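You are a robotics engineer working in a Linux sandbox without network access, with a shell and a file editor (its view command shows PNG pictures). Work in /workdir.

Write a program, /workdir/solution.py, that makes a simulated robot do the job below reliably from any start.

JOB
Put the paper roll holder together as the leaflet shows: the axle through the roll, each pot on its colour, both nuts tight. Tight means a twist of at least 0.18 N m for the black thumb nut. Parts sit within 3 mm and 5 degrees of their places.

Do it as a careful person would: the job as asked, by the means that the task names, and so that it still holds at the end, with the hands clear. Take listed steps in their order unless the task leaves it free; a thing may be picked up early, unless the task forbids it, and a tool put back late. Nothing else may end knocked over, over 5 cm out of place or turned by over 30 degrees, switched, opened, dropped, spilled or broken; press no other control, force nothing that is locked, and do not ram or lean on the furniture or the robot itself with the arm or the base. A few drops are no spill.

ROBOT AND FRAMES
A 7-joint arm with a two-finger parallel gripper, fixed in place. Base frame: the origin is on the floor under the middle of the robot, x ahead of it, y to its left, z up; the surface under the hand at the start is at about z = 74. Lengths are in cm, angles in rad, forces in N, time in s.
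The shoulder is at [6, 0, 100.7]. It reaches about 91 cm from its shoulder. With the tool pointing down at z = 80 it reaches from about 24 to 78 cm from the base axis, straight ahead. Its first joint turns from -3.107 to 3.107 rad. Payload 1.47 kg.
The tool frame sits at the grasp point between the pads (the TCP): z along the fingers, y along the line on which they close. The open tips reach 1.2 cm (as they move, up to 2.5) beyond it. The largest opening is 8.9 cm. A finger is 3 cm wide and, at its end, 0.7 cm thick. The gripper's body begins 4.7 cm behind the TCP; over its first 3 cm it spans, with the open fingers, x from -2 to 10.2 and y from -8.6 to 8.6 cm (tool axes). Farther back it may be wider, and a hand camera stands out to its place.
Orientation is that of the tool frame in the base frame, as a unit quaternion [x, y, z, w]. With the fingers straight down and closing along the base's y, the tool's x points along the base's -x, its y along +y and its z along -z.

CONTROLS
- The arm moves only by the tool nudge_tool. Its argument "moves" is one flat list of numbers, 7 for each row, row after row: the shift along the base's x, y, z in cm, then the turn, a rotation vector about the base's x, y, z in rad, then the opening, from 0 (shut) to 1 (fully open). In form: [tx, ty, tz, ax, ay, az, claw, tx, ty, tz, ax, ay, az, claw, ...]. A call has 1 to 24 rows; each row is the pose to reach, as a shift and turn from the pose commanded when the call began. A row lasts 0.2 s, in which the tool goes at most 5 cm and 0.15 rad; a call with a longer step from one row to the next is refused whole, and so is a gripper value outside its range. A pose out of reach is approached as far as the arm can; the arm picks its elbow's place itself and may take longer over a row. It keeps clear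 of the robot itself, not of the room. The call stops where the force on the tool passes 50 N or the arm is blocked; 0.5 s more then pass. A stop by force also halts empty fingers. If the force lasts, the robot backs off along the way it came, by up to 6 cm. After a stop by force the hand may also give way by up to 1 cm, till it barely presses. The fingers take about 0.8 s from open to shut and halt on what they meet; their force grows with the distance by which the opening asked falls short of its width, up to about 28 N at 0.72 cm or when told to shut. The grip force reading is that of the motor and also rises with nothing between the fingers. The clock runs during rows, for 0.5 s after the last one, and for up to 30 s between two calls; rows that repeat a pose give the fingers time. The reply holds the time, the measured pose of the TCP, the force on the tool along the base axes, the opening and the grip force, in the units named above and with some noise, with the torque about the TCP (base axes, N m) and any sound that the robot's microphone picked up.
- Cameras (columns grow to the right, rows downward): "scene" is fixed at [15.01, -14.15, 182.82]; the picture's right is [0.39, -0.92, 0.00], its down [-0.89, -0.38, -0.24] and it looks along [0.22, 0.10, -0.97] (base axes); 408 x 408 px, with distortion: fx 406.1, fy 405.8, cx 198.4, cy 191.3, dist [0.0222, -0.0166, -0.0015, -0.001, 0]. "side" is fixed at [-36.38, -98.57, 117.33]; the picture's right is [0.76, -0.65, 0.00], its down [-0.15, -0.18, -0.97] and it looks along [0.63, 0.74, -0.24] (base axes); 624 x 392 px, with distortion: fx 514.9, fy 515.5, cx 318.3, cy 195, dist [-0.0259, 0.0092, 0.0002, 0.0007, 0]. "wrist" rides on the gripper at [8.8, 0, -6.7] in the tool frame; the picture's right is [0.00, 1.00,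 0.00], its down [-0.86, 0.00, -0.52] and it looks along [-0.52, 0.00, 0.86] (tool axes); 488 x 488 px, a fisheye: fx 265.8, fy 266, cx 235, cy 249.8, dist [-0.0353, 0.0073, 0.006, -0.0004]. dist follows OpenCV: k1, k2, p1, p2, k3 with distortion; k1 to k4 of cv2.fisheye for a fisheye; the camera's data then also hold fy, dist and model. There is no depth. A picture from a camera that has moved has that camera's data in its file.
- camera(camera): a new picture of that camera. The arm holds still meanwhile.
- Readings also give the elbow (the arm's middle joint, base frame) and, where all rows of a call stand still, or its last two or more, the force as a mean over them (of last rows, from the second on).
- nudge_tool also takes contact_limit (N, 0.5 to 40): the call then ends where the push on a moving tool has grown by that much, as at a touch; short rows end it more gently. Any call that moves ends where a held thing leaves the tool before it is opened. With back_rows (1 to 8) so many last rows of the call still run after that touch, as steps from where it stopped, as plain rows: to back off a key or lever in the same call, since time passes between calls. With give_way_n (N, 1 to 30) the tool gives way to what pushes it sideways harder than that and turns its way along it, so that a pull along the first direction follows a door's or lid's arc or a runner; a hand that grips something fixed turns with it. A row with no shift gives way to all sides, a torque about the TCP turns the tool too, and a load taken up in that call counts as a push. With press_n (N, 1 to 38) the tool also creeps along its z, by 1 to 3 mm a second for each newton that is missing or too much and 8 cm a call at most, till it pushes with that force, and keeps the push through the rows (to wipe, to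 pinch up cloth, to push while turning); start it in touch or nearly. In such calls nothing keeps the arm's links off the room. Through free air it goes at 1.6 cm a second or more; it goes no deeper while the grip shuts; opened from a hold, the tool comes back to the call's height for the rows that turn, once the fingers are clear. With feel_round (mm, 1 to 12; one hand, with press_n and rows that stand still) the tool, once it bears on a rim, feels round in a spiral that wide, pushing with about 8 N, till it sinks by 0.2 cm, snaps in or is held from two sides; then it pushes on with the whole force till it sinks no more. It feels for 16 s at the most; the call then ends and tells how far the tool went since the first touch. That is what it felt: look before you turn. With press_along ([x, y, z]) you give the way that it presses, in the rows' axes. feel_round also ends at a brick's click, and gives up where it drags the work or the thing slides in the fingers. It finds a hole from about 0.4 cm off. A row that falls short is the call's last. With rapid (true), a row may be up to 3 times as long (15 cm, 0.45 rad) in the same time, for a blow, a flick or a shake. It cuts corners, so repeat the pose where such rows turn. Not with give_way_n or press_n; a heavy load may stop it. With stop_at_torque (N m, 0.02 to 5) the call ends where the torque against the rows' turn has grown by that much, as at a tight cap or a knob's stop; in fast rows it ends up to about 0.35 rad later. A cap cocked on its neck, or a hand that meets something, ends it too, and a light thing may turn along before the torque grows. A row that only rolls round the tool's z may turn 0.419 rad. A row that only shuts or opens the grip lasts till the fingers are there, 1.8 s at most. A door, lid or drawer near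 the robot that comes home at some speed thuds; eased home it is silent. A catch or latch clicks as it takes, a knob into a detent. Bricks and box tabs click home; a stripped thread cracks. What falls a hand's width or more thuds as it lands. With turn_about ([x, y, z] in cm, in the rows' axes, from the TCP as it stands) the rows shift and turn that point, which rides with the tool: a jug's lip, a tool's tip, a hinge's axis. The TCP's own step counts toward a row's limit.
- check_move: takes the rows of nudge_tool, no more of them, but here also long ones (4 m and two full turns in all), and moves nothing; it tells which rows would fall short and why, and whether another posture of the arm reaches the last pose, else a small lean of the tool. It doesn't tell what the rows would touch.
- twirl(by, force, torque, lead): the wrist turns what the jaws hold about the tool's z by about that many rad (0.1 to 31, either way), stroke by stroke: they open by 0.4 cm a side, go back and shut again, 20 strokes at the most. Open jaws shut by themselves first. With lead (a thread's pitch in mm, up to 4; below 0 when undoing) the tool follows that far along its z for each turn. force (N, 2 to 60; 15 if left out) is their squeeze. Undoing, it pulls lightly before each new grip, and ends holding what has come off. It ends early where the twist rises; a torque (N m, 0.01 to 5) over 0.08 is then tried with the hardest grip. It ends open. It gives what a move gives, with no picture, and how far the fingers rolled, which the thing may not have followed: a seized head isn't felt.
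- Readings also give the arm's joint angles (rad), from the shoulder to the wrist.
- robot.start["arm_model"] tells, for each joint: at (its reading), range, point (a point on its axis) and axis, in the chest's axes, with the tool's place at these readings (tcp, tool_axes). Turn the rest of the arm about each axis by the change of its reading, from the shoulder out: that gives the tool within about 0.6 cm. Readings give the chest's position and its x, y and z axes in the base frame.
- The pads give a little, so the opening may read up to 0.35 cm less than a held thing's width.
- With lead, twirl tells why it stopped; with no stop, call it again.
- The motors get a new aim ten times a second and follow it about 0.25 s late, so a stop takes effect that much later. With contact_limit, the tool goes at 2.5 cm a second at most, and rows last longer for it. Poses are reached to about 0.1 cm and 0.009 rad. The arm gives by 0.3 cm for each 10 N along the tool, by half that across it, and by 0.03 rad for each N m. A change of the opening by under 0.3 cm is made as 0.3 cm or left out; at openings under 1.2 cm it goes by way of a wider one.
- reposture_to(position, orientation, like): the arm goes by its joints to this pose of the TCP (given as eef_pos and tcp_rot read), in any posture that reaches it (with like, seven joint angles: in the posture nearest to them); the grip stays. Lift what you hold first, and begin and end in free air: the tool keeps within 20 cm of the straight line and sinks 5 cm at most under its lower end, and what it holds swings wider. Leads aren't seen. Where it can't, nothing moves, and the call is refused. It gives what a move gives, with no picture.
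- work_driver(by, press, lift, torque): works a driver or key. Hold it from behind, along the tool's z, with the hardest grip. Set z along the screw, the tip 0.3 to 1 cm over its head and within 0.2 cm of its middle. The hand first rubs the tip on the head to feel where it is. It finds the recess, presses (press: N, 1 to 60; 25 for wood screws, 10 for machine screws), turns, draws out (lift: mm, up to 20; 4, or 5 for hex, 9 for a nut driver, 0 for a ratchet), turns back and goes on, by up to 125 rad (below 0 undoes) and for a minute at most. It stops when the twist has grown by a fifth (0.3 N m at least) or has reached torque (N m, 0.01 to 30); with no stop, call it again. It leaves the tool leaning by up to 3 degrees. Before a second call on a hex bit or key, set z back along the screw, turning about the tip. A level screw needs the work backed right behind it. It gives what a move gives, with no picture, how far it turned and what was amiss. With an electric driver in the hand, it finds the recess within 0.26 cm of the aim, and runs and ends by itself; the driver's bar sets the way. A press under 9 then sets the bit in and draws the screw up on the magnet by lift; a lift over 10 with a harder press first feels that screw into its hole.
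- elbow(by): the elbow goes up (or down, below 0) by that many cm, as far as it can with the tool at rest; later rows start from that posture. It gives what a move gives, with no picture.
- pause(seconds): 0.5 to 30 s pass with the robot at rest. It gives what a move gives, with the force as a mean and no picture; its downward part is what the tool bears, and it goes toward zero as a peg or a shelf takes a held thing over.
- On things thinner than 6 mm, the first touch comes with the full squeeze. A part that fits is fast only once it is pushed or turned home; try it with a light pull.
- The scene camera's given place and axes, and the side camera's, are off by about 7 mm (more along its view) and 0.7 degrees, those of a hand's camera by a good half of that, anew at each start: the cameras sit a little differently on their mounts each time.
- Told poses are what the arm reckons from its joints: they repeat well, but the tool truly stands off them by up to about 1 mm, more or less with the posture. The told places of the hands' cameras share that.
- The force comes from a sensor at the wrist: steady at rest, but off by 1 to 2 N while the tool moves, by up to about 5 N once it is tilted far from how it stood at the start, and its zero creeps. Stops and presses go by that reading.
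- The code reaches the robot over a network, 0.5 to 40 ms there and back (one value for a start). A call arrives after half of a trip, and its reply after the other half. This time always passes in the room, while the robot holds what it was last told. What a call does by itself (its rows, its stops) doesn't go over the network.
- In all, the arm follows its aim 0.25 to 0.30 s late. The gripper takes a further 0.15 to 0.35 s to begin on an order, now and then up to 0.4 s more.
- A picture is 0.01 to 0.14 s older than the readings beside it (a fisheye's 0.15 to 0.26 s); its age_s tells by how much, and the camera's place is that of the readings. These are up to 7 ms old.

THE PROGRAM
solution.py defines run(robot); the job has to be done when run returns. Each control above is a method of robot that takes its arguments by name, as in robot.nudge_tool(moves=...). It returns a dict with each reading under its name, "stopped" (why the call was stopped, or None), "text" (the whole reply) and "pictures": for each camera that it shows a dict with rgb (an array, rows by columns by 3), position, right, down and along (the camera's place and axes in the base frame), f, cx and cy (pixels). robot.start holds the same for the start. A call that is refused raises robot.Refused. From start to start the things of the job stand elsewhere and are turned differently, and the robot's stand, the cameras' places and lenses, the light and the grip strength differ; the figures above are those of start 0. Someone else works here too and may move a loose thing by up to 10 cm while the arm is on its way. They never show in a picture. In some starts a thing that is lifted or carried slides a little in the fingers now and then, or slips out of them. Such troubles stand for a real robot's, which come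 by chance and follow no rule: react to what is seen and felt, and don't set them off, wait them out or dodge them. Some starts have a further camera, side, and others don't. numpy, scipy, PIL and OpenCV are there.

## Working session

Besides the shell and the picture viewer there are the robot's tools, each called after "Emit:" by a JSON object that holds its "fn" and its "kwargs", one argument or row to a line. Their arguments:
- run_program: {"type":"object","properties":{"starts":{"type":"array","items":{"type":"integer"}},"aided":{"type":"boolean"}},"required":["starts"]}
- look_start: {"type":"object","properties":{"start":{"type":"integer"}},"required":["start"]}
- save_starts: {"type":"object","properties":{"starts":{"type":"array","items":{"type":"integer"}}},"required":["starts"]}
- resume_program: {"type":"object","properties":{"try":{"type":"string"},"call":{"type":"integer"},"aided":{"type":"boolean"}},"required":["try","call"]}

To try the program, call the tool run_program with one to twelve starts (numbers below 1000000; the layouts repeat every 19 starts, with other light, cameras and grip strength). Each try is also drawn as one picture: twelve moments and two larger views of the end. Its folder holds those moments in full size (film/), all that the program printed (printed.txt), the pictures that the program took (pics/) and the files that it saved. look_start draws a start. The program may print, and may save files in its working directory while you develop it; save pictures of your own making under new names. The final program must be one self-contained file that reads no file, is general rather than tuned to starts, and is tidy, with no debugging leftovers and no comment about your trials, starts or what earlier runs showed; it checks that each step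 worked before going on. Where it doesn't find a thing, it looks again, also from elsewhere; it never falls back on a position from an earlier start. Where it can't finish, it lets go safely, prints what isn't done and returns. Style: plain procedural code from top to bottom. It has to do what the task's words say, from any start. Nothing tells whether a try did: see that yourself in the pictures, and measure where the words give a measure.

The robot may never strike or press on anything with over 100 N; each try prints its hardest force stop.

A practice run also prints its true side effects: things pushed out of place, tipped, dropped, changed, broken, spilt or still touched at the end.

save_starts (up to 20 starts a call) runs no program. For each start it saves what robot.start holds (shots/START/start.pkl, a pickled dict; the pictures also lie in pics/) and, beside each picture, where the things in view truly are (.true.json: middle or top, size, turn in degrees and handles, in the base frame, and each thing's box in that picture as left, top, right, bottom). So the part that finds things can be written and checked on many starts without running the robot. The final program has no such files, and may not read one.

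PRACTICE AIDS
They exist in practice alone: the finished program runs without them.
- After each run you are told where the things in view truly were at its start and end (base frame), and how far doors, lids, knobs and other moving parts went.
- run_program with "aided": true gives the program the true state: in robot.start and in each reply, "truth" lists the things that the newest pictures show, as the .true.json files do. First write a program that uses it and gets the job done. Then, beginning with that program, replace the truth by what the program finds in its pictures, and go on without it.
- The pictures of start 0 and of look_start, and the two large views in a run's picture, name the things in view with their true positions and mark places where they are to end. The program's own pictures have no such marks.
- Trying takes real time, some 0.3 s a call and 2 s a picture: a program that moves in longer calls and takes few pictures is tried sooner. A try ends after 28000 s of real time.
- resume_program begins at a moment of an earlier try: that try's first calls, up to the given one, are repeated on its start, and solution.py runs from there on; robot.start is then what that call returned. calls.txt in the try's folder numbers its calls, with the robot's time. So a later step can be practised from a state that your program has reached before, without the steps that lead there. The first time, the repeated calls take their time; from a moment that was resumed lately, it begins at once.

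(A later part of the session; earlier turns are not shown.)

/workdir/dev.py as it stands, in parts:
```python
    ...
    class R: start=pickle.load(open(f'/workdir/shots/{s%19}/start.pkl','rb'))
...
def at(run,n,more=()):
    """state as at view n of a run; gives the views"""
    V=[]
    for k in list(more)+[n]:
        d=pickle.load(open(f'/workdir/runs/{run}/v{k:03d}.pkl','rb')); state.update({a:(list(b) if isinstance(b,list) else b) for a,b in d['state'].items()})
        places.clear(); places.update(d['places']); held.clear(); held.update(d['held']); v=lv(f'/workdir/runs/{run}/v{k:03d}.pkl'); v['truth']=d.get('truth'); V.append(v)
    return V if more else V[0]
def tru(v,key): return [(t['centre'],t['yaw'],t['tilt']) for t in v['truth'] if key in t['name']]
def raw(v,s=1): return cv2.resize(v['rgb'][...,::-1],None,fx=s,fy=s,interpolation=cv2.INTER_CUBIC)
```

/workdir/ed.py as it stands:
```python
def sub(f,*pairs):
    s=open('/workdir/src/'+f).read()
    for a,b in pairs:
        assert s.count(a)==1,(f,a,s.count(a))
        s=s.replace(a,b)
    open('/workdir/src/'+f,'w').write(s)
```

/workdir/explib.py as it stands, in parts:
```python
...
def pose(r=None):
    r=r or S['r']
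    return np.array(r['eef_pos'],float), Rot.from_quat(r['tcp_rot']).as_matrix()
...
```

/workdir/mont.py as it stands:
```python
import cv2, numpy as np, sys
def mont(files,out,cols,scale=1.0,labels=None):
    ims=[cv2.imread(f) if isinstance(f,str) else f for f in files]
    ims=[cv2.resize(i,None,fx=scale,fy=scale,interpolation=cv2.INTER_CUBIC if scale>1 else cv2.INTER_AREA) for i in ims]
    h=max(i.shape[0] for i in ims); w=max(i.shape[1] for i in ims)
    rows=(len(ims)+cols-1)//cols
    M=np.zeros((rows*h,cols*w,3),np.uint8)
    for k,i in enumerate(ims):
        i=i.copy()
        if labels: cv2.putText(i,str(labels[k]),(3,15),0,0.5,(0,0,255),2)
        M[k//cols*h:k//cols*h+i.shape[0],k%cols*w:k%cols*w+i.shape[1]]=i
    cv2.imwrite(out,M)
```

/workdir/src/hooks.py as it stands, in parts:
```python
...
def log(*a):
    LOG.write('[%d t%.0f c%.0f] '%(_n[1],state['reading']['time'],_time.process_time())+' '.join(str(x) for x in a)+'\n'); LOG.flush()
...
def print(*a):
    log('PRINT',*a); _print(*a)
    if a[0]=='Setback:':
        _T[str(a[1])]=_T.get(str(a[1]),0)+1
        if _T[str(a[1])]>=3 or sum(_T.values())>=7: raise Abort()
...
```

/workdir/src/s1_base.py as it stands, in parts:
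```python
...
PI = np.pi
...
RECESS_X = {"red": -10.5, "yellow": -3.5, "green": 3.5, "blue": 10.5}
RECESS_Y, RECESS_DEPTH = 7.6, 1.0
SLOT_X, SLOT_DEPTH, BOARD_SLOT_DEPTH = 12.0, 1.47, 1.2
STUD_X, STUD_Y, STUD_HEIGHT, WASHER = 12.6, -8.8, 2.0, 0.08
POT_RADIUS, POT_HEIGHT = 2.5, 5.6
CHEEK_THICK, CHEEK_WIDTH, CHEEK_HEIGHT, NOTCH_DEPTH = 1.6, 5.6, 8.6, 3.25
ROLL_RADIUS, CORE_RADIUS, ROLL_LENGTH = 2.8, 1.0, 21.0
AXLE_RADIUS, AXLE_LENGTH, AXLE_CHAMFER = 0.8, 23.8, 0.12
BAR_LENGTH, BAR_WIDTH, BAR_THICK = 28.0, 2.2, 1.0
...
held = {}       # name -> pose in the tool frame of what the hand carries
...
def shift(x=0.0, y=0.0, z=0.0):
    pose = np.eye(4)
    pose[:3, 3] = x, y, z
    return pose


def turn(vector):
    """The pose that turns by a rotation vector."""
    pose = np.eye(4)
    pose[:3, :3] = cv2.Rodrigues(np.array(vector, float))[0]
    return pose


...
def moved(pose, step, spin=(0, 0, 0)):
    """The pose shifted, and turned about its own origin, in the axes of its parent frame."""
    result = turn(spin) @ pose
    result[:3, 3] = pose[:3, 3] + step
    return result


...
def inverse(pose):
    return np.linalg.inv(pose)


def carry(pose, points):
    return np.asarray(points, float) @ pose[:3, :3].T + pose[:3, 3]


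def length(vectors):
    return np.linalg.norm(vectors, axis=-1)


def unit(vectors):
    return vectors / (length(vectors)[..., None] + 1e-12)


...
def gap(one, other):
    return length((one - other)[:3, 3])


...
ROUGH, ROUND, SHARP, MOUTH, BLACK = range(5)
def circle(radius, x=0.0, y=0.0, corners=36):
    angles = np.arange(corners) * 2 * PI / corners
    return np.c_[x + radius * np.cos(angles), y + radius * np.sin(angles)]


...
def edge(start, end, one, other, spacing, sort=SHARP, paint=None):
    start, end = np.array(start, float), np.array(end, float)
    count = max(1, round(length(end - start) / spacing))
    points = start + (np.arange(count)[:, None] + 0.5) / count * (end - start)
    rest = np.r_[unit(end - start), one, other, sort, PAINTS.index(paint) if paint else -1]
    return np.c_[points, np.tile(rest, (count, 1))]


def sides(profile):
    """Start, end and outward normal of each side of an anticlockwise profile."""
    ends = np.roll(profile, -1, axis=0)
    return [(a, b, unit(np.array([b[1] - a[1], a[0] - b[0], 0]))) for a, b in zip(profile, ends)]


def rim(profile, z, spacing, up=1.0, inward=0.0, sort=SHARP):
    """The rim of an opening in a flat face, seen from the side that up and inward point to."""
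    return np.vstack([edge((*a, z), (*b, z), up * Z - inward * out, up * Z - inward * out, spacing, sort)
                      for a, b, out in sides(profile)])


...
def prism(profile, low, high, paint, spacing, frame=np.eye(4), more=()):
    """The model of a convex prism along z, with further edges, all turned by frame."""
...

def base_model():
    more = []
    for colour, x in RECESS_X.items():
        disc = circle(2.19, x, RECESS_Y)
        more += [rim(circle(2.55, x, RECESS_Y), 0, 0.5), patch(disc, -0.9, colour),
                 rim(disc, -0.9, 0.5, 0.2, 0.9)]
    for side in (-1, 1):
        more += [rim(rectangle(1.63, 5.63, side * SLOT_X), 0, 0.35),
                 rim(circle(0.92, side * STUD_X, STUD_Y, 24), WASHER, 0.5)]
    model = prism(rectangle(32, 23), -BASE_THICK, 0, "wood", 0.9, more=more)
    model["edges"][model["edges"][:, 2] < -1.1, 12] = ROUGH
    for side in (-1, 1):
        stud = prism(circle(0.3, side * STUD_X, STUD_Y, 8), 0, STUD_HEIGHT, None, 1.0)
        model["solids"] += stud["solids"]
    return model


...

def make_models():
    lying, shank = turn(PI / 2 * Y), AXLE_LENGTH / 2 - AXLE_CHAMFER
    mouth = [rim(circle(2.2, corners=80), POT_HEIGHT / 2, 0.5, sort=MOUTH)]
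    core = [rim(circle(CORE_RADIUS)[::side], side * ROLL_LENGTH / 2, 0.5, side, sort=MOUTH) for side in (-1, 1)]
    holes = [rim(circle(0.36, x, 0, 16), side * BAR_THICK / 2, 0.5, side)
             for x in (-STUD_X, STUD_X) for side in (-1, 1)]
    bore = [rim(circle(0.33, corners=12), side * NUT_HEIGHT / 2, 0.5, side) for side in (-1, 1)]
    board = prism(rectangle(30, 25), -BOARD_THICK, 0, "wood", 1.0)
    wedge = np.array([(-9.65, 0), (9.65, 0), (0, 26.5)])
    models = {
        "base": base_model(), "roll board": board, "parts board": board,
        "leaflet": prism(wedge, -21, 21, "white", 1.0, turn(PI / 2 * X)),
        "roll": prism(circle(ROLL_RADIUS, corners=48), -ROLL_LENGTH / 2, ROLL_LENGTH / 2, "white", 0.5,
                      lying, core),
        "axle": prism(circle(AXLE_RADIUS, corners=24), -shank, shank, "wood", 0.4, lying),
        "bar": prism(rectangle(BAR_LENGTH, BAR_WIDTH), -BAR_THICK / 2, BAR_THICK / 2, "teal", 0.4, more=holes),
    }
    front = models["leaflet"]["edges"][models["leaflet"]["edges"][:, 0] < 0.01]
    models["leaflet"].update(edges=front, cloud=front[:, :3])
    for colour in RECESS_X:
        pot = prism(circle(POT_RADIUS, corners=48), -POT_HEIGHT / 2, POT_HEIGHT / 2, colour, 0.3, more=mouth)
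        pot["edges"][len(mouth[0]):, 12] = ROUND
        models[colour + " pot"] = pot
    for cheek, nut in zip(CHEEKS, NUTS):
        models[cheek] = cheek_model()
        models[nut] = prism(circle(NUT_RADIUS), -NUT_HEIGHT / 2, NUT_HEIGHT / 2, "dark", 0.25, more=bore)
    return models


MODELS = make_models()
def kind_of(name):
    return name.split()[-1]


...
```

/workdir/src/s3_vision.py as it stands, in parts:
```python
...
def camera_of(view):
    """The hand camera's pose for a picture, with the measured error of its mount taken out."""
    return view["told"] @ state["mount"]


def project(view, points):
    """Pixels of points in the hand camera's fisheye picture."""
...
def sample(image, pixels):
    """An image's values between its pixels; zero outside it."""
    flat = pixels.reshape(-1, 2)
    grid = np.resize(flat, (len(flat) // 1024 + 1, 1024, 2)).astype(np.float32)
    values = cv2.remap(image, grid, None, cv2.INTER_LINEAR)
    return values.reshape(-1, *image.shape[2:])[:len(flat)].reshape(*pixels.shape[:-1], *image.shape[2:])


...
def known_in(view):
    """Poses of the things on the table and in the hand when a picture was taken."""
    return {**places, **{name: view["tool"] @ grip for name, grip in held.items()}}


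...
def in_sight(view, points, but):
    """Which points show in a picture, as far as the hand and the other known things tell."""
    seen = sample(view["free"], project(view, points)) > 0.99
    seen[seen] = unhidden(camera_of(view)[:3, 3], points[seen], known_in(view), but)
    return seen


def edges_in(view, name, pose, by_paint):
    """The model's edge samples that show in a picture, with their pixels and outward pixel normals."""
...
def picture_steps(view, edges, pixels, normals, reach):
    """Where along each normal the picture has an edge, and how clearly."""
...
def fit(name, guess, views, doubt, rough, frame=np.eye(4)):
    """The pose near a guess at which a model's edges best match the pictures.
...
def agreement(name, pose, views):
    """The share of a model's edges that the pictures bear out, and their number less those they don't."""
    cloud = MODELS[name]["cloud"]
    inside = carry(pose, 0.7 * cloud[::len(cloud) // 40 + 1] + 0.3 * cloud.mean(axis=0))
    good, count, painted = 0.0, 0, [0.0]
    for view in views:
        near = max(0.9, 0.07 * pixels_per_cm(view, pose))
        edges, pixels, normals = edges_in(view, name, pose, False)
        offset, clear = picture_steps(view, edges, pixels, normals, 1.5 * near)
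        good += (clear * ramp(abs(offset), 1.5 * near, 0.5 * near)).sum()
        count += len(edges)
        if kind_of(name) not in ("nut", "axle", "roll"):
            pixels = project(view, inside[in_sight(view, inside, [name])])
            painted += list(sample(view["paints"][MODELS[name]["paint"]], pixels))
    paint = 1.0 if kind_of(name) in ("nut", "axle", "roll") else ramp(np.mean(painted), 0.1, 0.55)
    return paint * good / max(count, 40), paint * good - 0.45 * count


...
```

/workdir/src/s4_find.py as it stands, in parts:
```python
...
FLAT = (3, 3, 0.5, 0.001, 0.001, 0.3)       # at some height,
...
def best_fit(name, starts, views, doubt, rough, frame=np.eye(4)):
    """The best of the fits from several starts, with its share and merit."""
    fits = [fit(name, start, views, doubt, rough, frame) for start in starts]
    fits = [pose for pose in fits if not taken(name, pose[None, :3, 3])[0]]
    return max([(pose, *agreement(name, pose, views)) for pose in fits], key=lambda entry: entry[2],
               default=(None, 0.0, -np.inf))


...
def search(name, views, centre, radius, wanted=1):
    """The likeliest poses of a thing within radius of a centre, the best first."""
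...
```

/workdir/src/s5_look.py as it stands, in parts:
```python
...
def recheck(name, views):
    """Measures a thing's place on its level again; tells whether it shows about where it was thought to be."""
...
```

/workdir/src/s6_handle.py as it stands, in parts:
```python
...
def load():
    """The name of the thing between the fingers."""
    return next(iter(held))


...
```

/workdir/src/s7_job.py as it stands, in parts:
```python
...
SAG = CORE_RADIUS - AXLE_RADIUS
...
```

View /workdir/v/a.png

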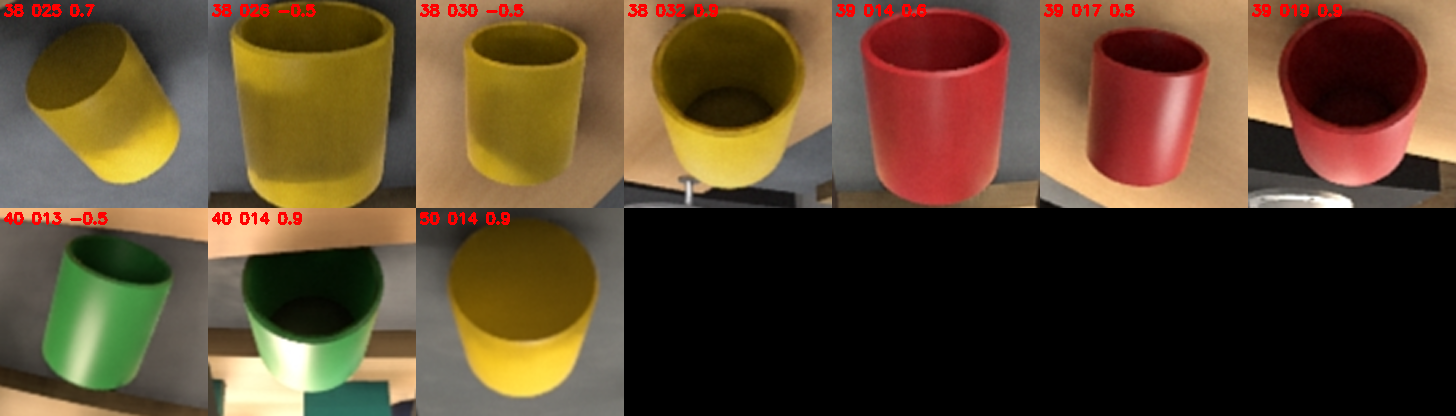

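```bash
cd /workdir; cat > t16.py <<'E'
from dev import *
def feat(v,n,pose):
    ring=np.vstack([circle(r,corners=16) for r in (0.7,1.4,1.9)]); disc=carry(pose,np.c_[ring,np.full(len(ring),POT_HEIGHT/2)])
    facing=unit(camera_of(v)[:3,3]-disc.mean(0))@pose[:3,2]; seen=in_sight(v,disc,[n])
    if facing<0.3 or seen.sum()<24: return None
    l=(sample(v['image'],project(v,disc[seen]))**2).max(axis=1)
    return facing,np.log(np.percentile(l,90)/np.percentile(l,10)),np.median(l)
ims=[];lab=[];up=[]
for run in sys.argv[2:]:
    L=open(f'runs/{run}/log.txt').read().split('\n'); vs=[]
    import re
    for l in L:
        m=re.search(r'view v(\d+)',l)
        if m: vs.append(int(m.group(1)))
        m=re.search(r'measure (\w+ pot) True',l)
        if m:
            n=m.group(1)
            try: d=pickle.load(open(f'runs/{run}/v{vs[-1]+1:03d}.pkl','rb'))
            except Exception: continue
            p=d['places'][n]
            for k in vs[-2:]+[vs[-1]+1]:
                v=at(run,k)
                if gap(camera_of(v),p)>30: continue
                for f in (np.eye(4),turn(PI*X)):
                    r=feat(v,n,p@f)
                    if r:
                        if p[2,2]>0.95 and f[2,2]>0: up.append((n[0],round(r[0],1),round(r[1],2)))
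                        else:
                            c=project(v,p[:3,3]); ims.append(cv2.resize(cv2.getRectSubPix(raw(v),(130,130),tuple(map(float,c))),None,fx=1.3,fy=1.3)); lab.append('%.1f %.2f %.0f'%r)
print(sorted(up,key=lambda u:u[2])[:25],len(up)); mont(ims[:32],f'v/{sys.argv[1]}.png',8,labels=lab)
E
OMP_NUM_THREADS=1 python3 t16.py a 016_start{38,39,41,43} > o1.txt & OMP_NUM_THREADS=1 python3 t16.py b 016_start{40,46,47,50} > o2.txt; wait; cat o1.txt o2.txt | sed 's/np.float[0-9]*//g'; python3 -c "
import cv2,numpy as np
cv2.imwrite('v/c.png',np.vstack([cv2.imread('v/a.png'),cv2.imread('v/b.png')]))"
```

```text
[('b', (0.8), (0.25)), ('y', (0.8), (0.25)), ('b', (0.8), (0.27)), ('g', (0.8), (0.31)), ('r', (0.8), (0.31)), ('r', (0.8), (0.36)), ('y', (0.8), (0.41)), ('y', (0.8), (0.42)), ('r', (0.8), (0.42)), ('g', (0.8), (0.43)), ('r', (0.8), (0.43)), ('g', (0.8), (0.43)), ('b', (0.8), (0.43)), ('r', (0.8), (0.43)), ('y', (0.8), (0.43)), ('g', (0.8), (0.44)), ('g', (0.8), (0.44)), ('g', (0.8), (0.45)), ('b', (0.8), (0.49)), ('y', (0.8), (0.49)), ('y', (0.8), (0.5)), ('g', (0.8), (0.5)), ('r', (0.8), (0.51)), ('r', (0.8), (0.52)), ('g', (0.8), (0.53))] 77
[('r', (0.8), (0.22)), ('g', (0.8), (0.24)), ('g', (0.7), (0.25)), ('y', (0.8), (0.3)), ('g', (0.6), (0.32)), ('b', (0.8), (0.33)), ('y', (0.8), (0.36)), ('y', (0.8), (0.37)), ('b', (0.8), (0.37)), ('r', (0.8), (0.37)), ('r', (0.8), (0.38)), ('y', (0.8), (0.39)), ('r', (0.8), (0.39)), ('y', (0.8), (0.4)), ('b', (0.8), (0.41)), ('b', (0.8), (0.41)), ('g', (0.8), (0.42)), ('y', (0.8), (0.42)), ('r', (0.8), (0.43)), ('b', (0.8), (0.45)), ('b', (0.8), (0.45)), ('g', (0.8), (0.45)), ('r', (0.8), (0.45)), ('y', (0.8), (0.46)), ('r', (0.8), (0.46))] 80
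```

View /workdir/v/c.png

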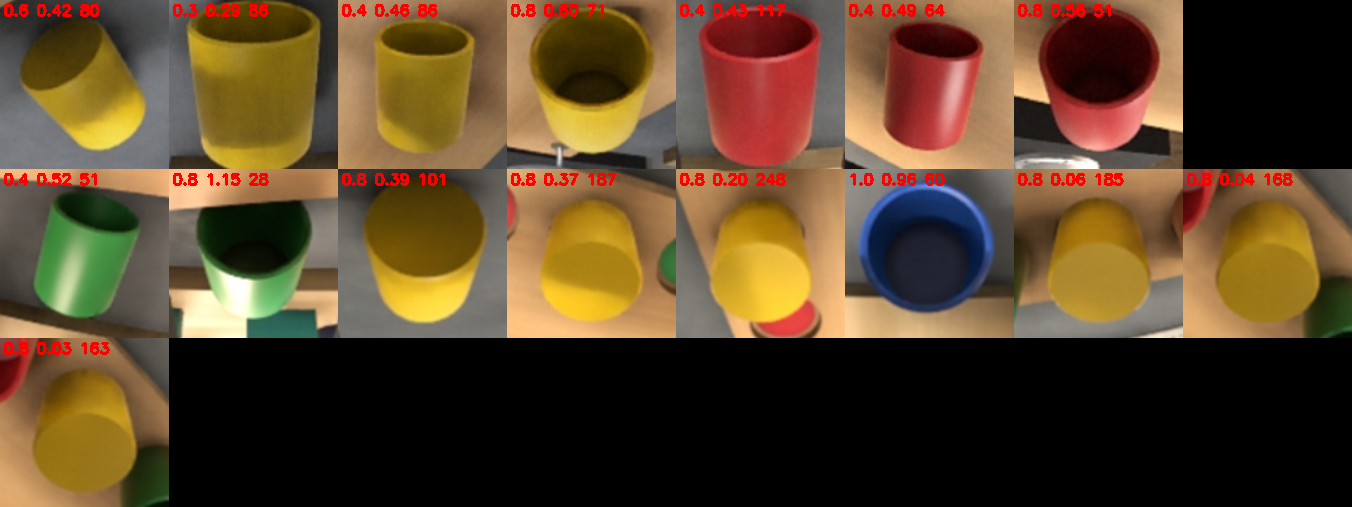

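```bash
cd /workdir; python3 - <<'E'
s=open('t16.py').read()
a=s.index('def feat'); b=s.index('ims=[]')
s=s[:a]+'''TINT={'red':(1,-1,0),'yellow':(0,1,-1),'green':(-1,1,0),'blue':(-1,0,1)}
def feat(v,n,pose):
    eye=carry(inverse(pose),camera_of(v)[:3,3])-POT_HEIGHT/2*Z
    facing=unit(eye)[2]
    spokes=np.c_[circle(1.0),np.zeros(36)]; spokes=spokes[spokes@unit(eye*(1,1,0))<0.2]
    spokes=spokes[in_sight(v,carry(pose,2.3*spokes+POT_HEIGHT/2*Z),[n])]
    if facing<0.3 or len(spokes)<5: return None
    pts=carry(pose,np.arange(1.5,2.65,0.1)[:,None,None]*spokes+POT_HEIGHT/2*Z)
    o=sample(v['image'],project(v,pts))@TINT[n.split()[0]]
    return facing,np.median(o[5:].max(0)/o[:4].max(0).clip(0.3)),len(spokes)
'''+s[b:]
open('t16.py','w').write(s)
E
OMP_NUM_THREADS=1 python3 t16.py a 016_start{38,39,41,43} > o1.txt & OMP_NUM_THREADS=1 python3 t16.py b 016_start{40,46,47,50} > o2.txt; wait; cat o1.txt o2.txt | sed 's/np.float[0-9]*//g'; python3 -c "
import cv2,numpy as np
cv2.imwrite('v/c.png',np.vstack([cv2.imread('v/a.png'),cv2.imread('v/b.png')]))"
```

```text
[('g', (0.8), (-1.97)), ('y', (0.8), (1.03)), ('r', (0.8), (1.04)), ('g', (0.8), (1.05)), ('b', (0.8), (1.05)), ('y', (0.8), (1.06)), ('r', (0.8), (1.07)), ('y', (0.8), (1.07)), ('b', (0.8), (1.07)), ('r', (0.8), (1.07)), ('y', (0.8), (1.07)), ('b', (0.8), (1.07)), ('y', (0.8), (1.07)), ('y', (0.8), (1.07)), ('b', (0.8), (1.08)), ('y', (0.8), (1.08)), ('g', (0.8), (1.08)), ('y', (0.8), (1.08)), ('y', (0.8), (1.08)), ('r', (0.8), (1.08)), ('g', (0.8), (1.08)), ('r', (0.8), (1.09)), ('g', (0.8), (1.09)), ('b', (0.8), (1.09)), ('y', (0.8), (1.09))] 77
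[('g', (0.8), (1.03)), ('y', (0.8), (1.04)), ('y', (0.8), (1.04)), ('r', (0.8), (1.04)), ('g', (0.8), (1.04)), ('y', (0.8), (1.05)), ('g', (0.8), (1.05)), ('g', (0.6), (1.05)), ('r', (0.8), (1.05)), ('r', (0.8), (1.05)), ('r', (0.8), (1.05)), ('g', (0.7), (1.05)), ('y', (0.8), (1.06)), ('y', (0.8), (1.06)), ('b', (0.8), (1.06)), ('g', (0.8), (1.07)), ('r', (0.8), (1.07)), ('b', (0.8), (1.07)), ('g', (0.8), (1.07)), ('g', (0.8), (1.08)), ('r', (0.8), (1.08)), ('b', (0.8), (1.08)), ('b', (0.8), (1.08)), ('b', (0.8), (1.08)), ('y', (0.8), (1.08))] 80
```

View /workdir/v/c.png

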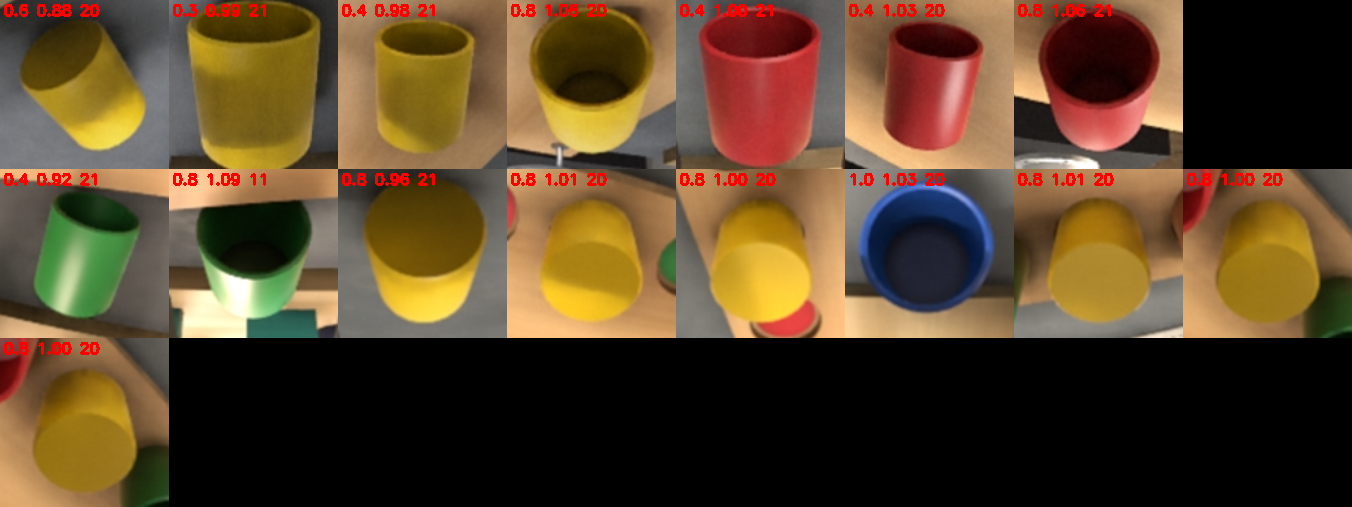

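```bash
cd /workdir; python3 - <<'E'
s=open('t16.py').read()
a=s.index('TINT='); b=s.index('ims=[]')
s=s[:a]+'''def feat(v,n,pose):
    eye=carry(inverse(pose),camera_of(v)[:3,3])-POT_HEIGHT/2*Z
    facing=unit(eye)[2]
    disc=np.vstack([circle(r,corners=16) for r in (0.6,1.2,1.8)]); pts=carry(pose,np.c_[disc,np.full(48,POT_HEIGHT/2)])
    seen=in_sight(v,pts,[n])
    if facing<0.25 or seen.sum()<24: return None
    l=np.log((sample(v['image'],project(v,pts[seen]))**2).max(axis=1))
    return facing,-3*np.polyfit(disc[seen]@unit(eye[:2]),l,1)[0],seen.sum()
'''+s[b:]
open('t16.py','w').write(s)
E
OMP_NUM_THREADS=1 python3 t16.py a 016_start{38,39,41,43} > o1.txt & OMP_NUM_THREADS=1 python3 t16.py b 016_start{40,46,47,50} > o2.txt; wait; cat o1.txt o2.txt | sed 's/np.float[0-9]*//g'; python3 -c "
import cv2,numpy as np
cv2.imwrite('v/c.png',np.vstack([cv2.imread('v/a.png'),cv2.imread('v/b.png')]))"
```

```text
[('r', (0.8), (-0.13)), ('b', (0.8), (-0.06)), ('g', (0.8), (-0.04)), ('r', (0.8), (-0.04)), ('g', (0.8), (-0.01)), ('b', (0.8), (0.06)), ('b', (0.8), (0.08)), ('g', (0.8), (0.08)), ('y', (0.8), (0.08)), ('b', (0.8), (0.09)), ('g', (0.8), (0.1)), ('g', (0.8), (0.11)), ('b', (0.8), (0.12)), ('r', (0.8), (0.12)), ('r', (0.8), (0.2)), ('r', (0.8), (0.21)), ('g', (0.8), (0.22)), ('g', (0.8), (0.23)), ('y', (0.8), (0.25)), ('b', (0.8), (0.26)), ('g', (0.8), (0.26)), ('g', (0.8), (0.27)), ('g', (0.8), (0.29)), ('r', (0.8), (0.29)), ('r', (0.8), (0.31))] 77
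[('b', (0.8), (-0.25)), ('b', (0.8), (-0.17)), ('b', (0.8), (-0.16)), ('b', (0.8), (-0.13)), ('b', (0.8), (-0.13)), ('y', (0.8), (-0.05)), ('r', (0.8), (-0.02)), ('g', (0.8), (0.01)), ('r', (0.8), (0.04)), ('y', (0.8), (0.06)), ('r', (0.8), (0.08)), ('g', (0.7), (0.09)), ('r', (0.8), (0.1)), ('r', (0.8), (0.14)), ('g', (0.8), (0.14)), ('r', (0.8), (0.14)), ('r', (0.8), (0.17)), ('g', (0.8), (0.17)), ('y', (0.8), (0.18)), ('g', (0.8), (0.19)), ('y', (0.8), (0.21)), ('r', (0.8), (0.21)), ('y', (0.8), (0.22)), ('r', (0.8), (0.22)), ('b', (0.8), (0.25))] 80
```

View /workdir/v/c.png

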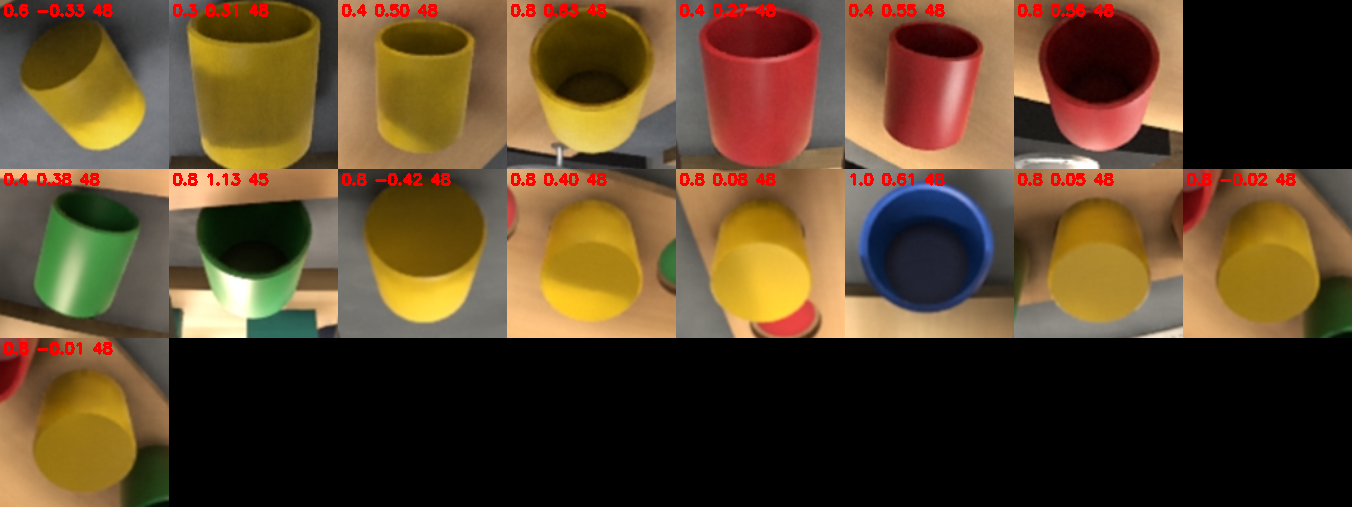

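```bash
cd /workdir; cat > t17.py <<'E'
from dev import *
import re
ims=[];lab=[];D=[]
for run in sorted(glob.glob('runs/016_*')):
    run=run[5:]; vs=[]
    for l in open(f'runs/{run}/log.txt'):
        m=re.search(r'view v(\d+)',l)
        if m: vs.append(int(m.group(1)))
        if 'recheck roll' in l: rl=l
        if 'axle_in' in l:
            v=at(run,vs[-1]); inhand='roll' in held
            V=[v] if inhand else at(run,vs[-1],[vs[-2]])
            if not inhand: recheck('roll',V)
            roll=known_in(V[-1])['roll']; ta,tr=tru(V[-1],'axle'),tru(V[-1],'drawing')
            if not ta or ta[0][0][2]<70: continue
            off=(np.array(ta[0][0])-tr[0][0])@roll[:3,0]
            if not inhand and roll[2,3]>80: continue
            D.append((run,vs[-1],inhand,off)); m=re.search(r'array\(\[ *([-\d.]+)',l); est=float(m.group(1)) if m else 99
            print(run,vs[-1],inhand,'true %.2f est %.2f'%(off,est))
            if abs(est-off)>0.3 or inhand:
                for w in V:
                    e=min((carry(roll,s*11.5*X) for s in(-1,1)),key=lambda e:length(project(w,e)-(244,150)))
                    ims.append(cv2.resize(cv2.getRectSubPix(raw(w),(110,110),tuple(map(float,project(w,e)))),None,fx=2,fy=2,interpolation=cv2.INTER_CUBIC)); lab.append('%s %d %.1f %.1f'%(run[-2:],vs[-1],off,est))
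pickle.dump(D,open('v/axles.pkl','wb'))
mont(ims[:24],'v/a.png',6,labels=lab)
E
OMP_NUM_THREADS=1 python3 t17.py
```

```text
016_start38 104 False true 0.71 est 0.57
016_start38 108 False true 0.41 est 0.46
016_start38 112 False true 0.51 est 3.15
016_start38 116 False true 1.00 est 0.87
016_start38 120 False true 0.31 est 3.22
016_start39 70 False true -0.20 est -0.04
016_start39 89 False true -0.10 est -0.04
016_start39 108 False true -0.11 est -0.04
016_start40 96 False true -0.00 est 0.02
016_start40 100 True true -0.00 est 0.61
016_start40 102 True true 0.64 est 99.00
016_start40 107 False true 0.57 est 0.59
016_start40 111 False true -0.14 est -0.12
016_start40 115 True true 0.14 est 0.11
016_start40 117 True true 0.36 est 0.30
016_start40 119 True true 0.64 est 0.52
016_start40 124 False true 0.82 est 0.79
016_start40 128 False true 0.82 est 0.69
016_start40 132 False true 0.82 est 0.85
016_start41 66 False true -0.10 est -0.01
016_start41 70 True true -0.10 est 0.03
016_start43 73 False true -0.10 est -0.05
016_start43 77 True true -0.10 est -0.30
016_start46 85 False true 0.10 est 0.20
016_start47 93 False true -0.21 est -0.06
016_start47 97 True true -0.20 est -0.98
016_start47 102 False true -0.10 est -0.02
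016_start47 106 True true -0.20 est -0.01
016_start47 108 True true -0.00 est 0.03
016_start47 110 True true 0.60 est 99.00
016_start47 115 False true 0.70 est 99.00
```

View /workdir/v/a.png

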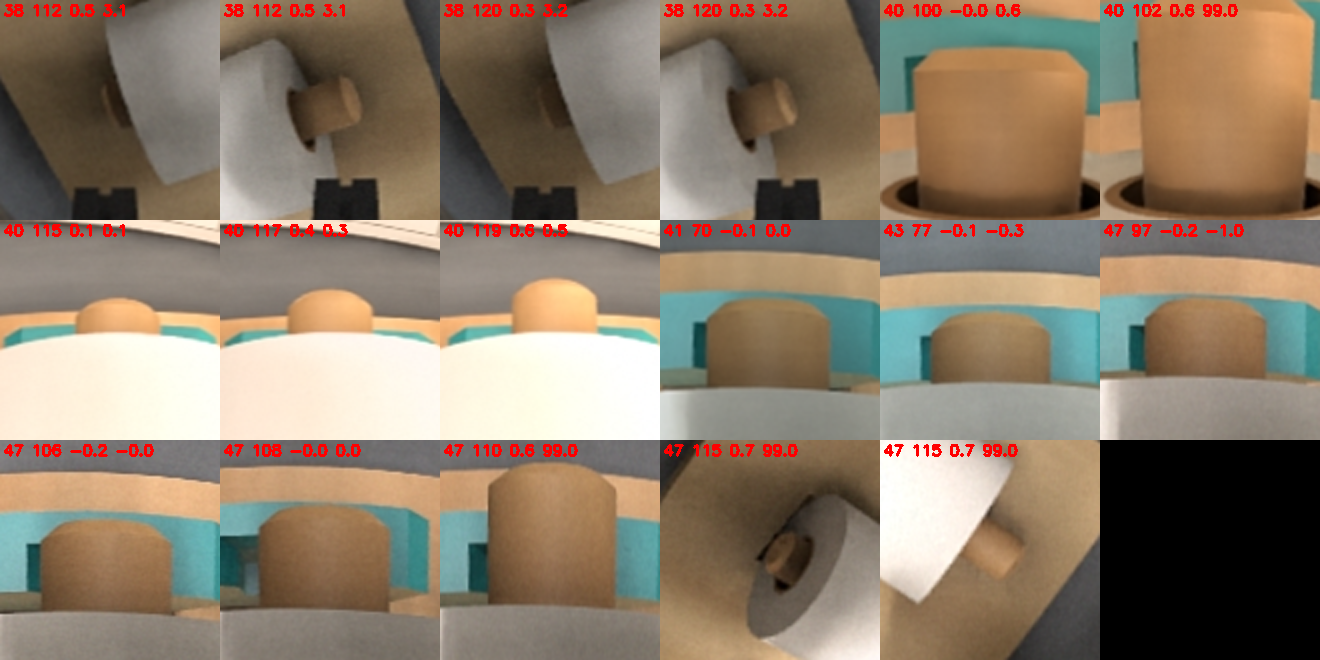

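```bash
cd /workdir; cp -r src src_016; python3 - <<'E'
from ed import sub
sub('s1_base.py',
("12.0, 1.47, 1.2","12.0, 1.5, 1.2"),("1.6, 5.6, 8.6, 3.25","1.6, 5.6, 8.6, 3.0"),("0.8, 23.8, 0.12","0.8, 23.8, 0.2"),
('''def make_models():
    lying, shank = turn(PI / 2 * Y), AXLE_LENGTH / 2 - AXLE_CHAMFER
''','''def axle_model():
    tip, shank = AXLE_LENGTH / 2, AXLE_LENGTH / 2 - AXLE_CHAMFER
    ends = []
    for side, (a, b, out) in product((-1, 1), sides(circle(1.0, corners=24))):
        slope = unit(out + side * Z)
        for radius, z, face in ((AXLE_RADIUS, shank, out), (AXLE_RADIUS - AXLE_CHAMFER, tip, side * Z)):
            ends.append(edge((*radius * a, side * z), (*radius * b, side * z), slope, face, 1.0, ROUND))
    model = prism(circle(AXLE_RADIUS, corners=24), -shank, shank, "wood", 0.3, turn(PI / 2 * Y), ends)
    model["edges"] = model["edges"][model["edges"][:, 12] == ROUND]
    return model


def make_models():
'''),
('''                      lying, core),
        "axle": prism(circle(AXLE_RADIUS, corners=24), -shank, shank, "wood", 0.4, lying),
''','''                      turn(PI / 2 * Y), core),
        "axle": axle_model(),
'''))
sub('s3_vision.py',('''    good, count, painted = 0.0, 0, [0.0]
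''','''    good, count, painted = 0.0, 0, [0.0]
    plain = kind_of(name) in ("base", "nut", "axle", "roll")
'''),('''if kind_of(name) not in ("nut", "axle", "roll"):''','if not plain:'),('''1.0 if kind_of(name) in ("nut", "axle", "roll") else''','1.0 if plain else'))
E
cat > t18.py <<'E'
from dev import *
D=pickle.load(open('v/axles.pkl','rb'))
for run,k,inhand,off in D[int(sys.argv[1])::2]:
    V=[at(run,k)] if inhand else at(run,k,[k-1])
    if not inhand: recheck('roll',V)
    roll=known_in(V[-1])['roll']; R=[]
    if inhand:
        tool=V[0]['tool']; roll=best_fit('roll',[moved(roll,0.15*tool[:3,:3]@a) for a in (0*X,X,Z,-X,-Z,Y,-Y)],V,(0.15,0.15,0.15,0.003,0.015,0.003),0,tool)[0]; held['roll']=inverse(tool)@roll
    for x in np.arange(-4,4.1,0.3):
        p=fit('axle',moved(roll@shift(x),-SAG*Z),V,(1,0.1,0.1,0.001,0.003,0.003),0,roll); s,m=agreement('axle',p,V); R.append(((inverse(roll)@p)[0,3],m,s))
    R.sort(key=lambda r:-r[1]); U=[]
    for r in R:
        if all(abs(r[0]-u[0])>0.3 for u in U): U.append(r)
    print(run[-2:],k,'H' if inhand else ' ','true %5.2f'%off,'|',' '.join('%5.2f:%4.1f'%u[:2] for u in U[:4]))
E
OMP_NUM_THREADS=1 python3 t18.py 0 > o1.txt & OMP_NUM_THREADS=1 python3 t18.py 1 > o2.txt; wait; sort o1.txt o2.txt
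```

```text
38 104   true  0.71 |  0.56: 5.5  1.66:-0.9 -3.48:-1.2 -0.43:-1.5
38 108   true  0.41 |  0.34:13.1 -0.09: 7.7  0.81: 6.6  3.00: 5.1
38 112   true  0.51 |  0.50:15.3  3.01: 4.0  1.10: 3.4 -0.08: 3.0
38 116   true  1.00 |  0.67:11.1  1.60: 8.1  3.55: 6.4  3.17: 5.5
38 120   true  0.31 |  0.33:15.6 -0.17: 5.9  0.81: 4.2  3.09: 3.2
39 108   true -0.11 | -0.13:13.8  0.39: 9.3 -3.40: 3.6 -0.70: 3.0
39 70   true -0.20 | -0.14:15.2 -0.62: 6.7 -3.39: 2.2  3.17: 2.2
39 89   true -0.10 | -0.15:15.4  0.39: 9.7 -3.32: 2.2  2.58: 0.1
40 100 H true -0.00 | -0.19: 7.2  0.47: 1.3  0.79: 1.0  1.09: 0.8
40 102 H true  0.64 |  0.55: 7.9  3.80: 3.2  3.50: 3.1  3.20: 3.0
40 107   true  0.57 |  0.53:18.2  1.17: 1.6  2.63: 1.3 -0.09: 0.8
40 111   true -0.14 | -0.19:14.3 -2.25: 1.4  1.20:-0.1 -2.77:-0.9
40 115 H true  0.14 |  0.14: 6.7  2.18: 2.6 -0.50: 0.5 -4.00: 0.0
40 117 H true  0.36 |  0.34: 7.7  2.00: 1.1  1.70: 0.7 -0.49: 0.2
40 119 H true  0.64 |  0.59: 8.8  1.78: 1.5  2.16: 1.3 -4.00: 0.0
40 124   true  0.82 |  0.73:18.4  1.20: 4.6  1.92: 1.6 -0.43: 0.9
40 128   true  0.82 |  0.65: 8.3  0.34: 4.4  1.62: 2.4  1.04: 2.0
40 132   true  0.82 |  0.75:16.1  1.47: 5.8  2.01:-0.4  2.57:-3.5
40 96   true -0.00 |  0.06:12.9 -1.34: 5.0  0.47: 1.2 -0.69: 1.1
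41 66   true -0.10 | -0.11:17.8 -0.65: 5.8 -1.05: 3.5  0.52: 1.4
41 70 H true -0.10 | -0.12: 9.3  0.54: 3.2 -0.80: 1.2 -4.00: 0.0
43 73   true -0.10 | -0.15:13.4  3.13: 3.9  2.61: 3.2  0.44: 0.7
43 77 H true -0.10 | -0.14: 8.8  0.47: 1.5 -4.00: 0.0 -3.40: 0.0
46 85   true  0.10 | -0.02: 7.8 -0.96: 4.0 -0.36: 2.4 -1.52:-0.9
47 102   true -0.10 | -0.09:13.4 -3.55: 1.1  0.23: 0.9 -1.01: 0.4
47 106 H true -0.20 | -0.15: 9.3  0.49: 3.4 -4.00: 0.0 -3.70: 0.0
47 108 H true -0.00 |  0.00: 9.1  0.54: 3.5  3.80: 1.5  3.50: 1.5
47 110 H true  0.60 |  0.64:11.2  1.40: 4.8  1.70: 4.8  2.00: 4.8
47 115   true  0.70 |  0.44: 7.5  2.27:-1.6  1.04:-2.0 -3.45:-3.7
47 93   true -0.21 | -0.14:10.1 -0.63: 1.0 -3.54: 0.9  0.59: 0.4
47 97 H true -0.20 | -0.09: 6.0  0.48: 3.0 -4.00: 0.0 -3.40: 0.0
```

```bash
cd /workdir; python3 - <<'E'
from ed import sub
s=open('src/s1_base.py').read()
a=s.index('def axle_model'); b=s.index('def make_models')
s=s[:a]+s[b:]
a=s.index('def base_model')
s=s[:a]+'''def cylinder(radius, height, chamfers, paint, spacing, frame=np.eye(4), more=()):
    """The model of a cylinder along z with a chamfer at each end, of which only the outline counts."""
    walls, more = sides(circle(1.0, corners=48 if radius > 1 else 24)), list(more)
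    for (side, chamfer), (a, b, out) in product(zip((-1, 1), chamfers), walls):
        slope = unit(out + side * Z)
        for size, back, face in ((radius, chamfer, out), (radius - chamfer, 0, side * Z)):
            z = side * (height / 2 - back)
            more.append(edge((*size * a, z), (*size * b, z), slope, face, spacing, ROUND, paint))
    model = prism(circle(radius, corners=len(walls)), -height / 2, height / 2, paint, spacing, frame, more)
    model["edges"] = model["edges"][model["edges"][:, 12] != SHARP]
    return model


'''+s[a:]
open('src/s1_base.py','w').write(s)
sub('s1_base.py',('''        "axle": axle_model(),
''','''        "axle": cylinder(AXLE_RADIUS, AXLE_LENGTH, (0.2, 0.2), "wood", 0.3, turn(PI / 2 * Y)),
'''),("AXLE_RADIUS, AXLE_LENGTH, AXLE_CHAMFER = 0.8, 23.8, 0.2","AXLE_RADIUS, AXLE_LENGTH = 0.8, 23.8"),
('''        pot = prism(circle(POT_RADIUS, corners=48), -POT_HEIGHT / 2, POT_HEIGHT / 2, colour, 0.3, more=mouth)
        pot["edges"][len(mouth[0]):, 12] = ROUND
        models[colour + " pot"] = pot
''','''        models[colour + " pot"] = cylinder(POT_RADIUS, POT_HEIGHT, (0.15, 0.05), colour, 0.3, more=mouth)
'''))
E
cat > t19.py <<'E'
from dev import *
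import re
mouth = [rim(circle(2.2, corners=80), POT_HEIGHT / 2, 0.5, sort=MOUTH)]
C=[(0,0),(.1,0),(.2,0),(.3,0),(.4,0),(.2,.06),(.2,.12)]; M={c:{col:cylinder(POT_RADIUS,POT_HEIGHT,c,col,0.3,more=mouth) for col in RECESS_X} for c in C}; tot={c:[] for c in C}
for run in sys.argv[1:]:
    vs=[]; seen=set()
    for l in open(f'runs/{run}/log.txt'):
        m=re.search(r'view v(\d+)',l)
        if m: vs.append(int(m.group(1)))
        m=re.search(r'measure (\w+ pot) True',l)
        if m and m.group(1) not in seen:
            n=m.group(1); seen.add(n)
            p=pickle.load(open(f'runs/{run}/v{vs[-1]+1:03d}.pkl','rb'))['places'][n]; V=at(run,vs[-1],[vs[-2]]); t=tru(V[1],n.split()[0]+' crayon')[0][0]
            for c in C:
                MODELS[n]=M[c][n.split()[0]]; b=best_fit(n,[p],V,FLAT,0); k=0
                e=[]
                for v in V:
                    E,px,nn=edges_in(v,n,b[0],False); off,cl=picture_steps(v,E,px,nn,2); loc=carry(inverse(b[0]),E[:,:3]); e+=list(off[(loc[:,2]<-2.39)&(cl>.8)&(abs(E[:,3:6]@b[0][:3,2])<.1)])
                tot[c].append((b[1],b[0][2,3]-t[2],np.median(e) if e else 0))
for c in C: print(c,np.mean(tot[c],axis=0))
E
OMP_NUM_THREADS=1 python3 t19.py 016_start{38,39,41,43} > o1.txt & OMP_NUM_THREADS=1 python3 t19.py 016_start{40,46,47} > o2.txt; wait; cat o1.txt o2.txt
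```

```text
(0, 0) [ 0.84 -0.03 -0.56]
(0.1, 0) [ 0.85 -0.03 -0.2 ]
(0.2, 0) [ 0.85 -0.03  0.11]
(0.3, 0) [ 0.84 -0.03  0.46]
(0.4, 0) [ 0.82 -0.03  0.69]
(0.2, 0.06) [ 0.84 -0.02  0.14]
(0.2, 0.12) [ 0.82 -0.02  0.15]
(0, 0) [ 0.79  0.   -0.6 ]
(0.1, 0) [ 0.81  0.   -0.32]
(0.2, 0) [ 0.81  0.   -0.02]
(0.3, 0) [ 0.8  -0.    0.28]
(0.4, 0) [ 0.79 -0.    0.58]
(0.2, 0.06) [0.81 0.01 0.01]
(0.2, 0.12) [0.78 0.02 0.03]
```

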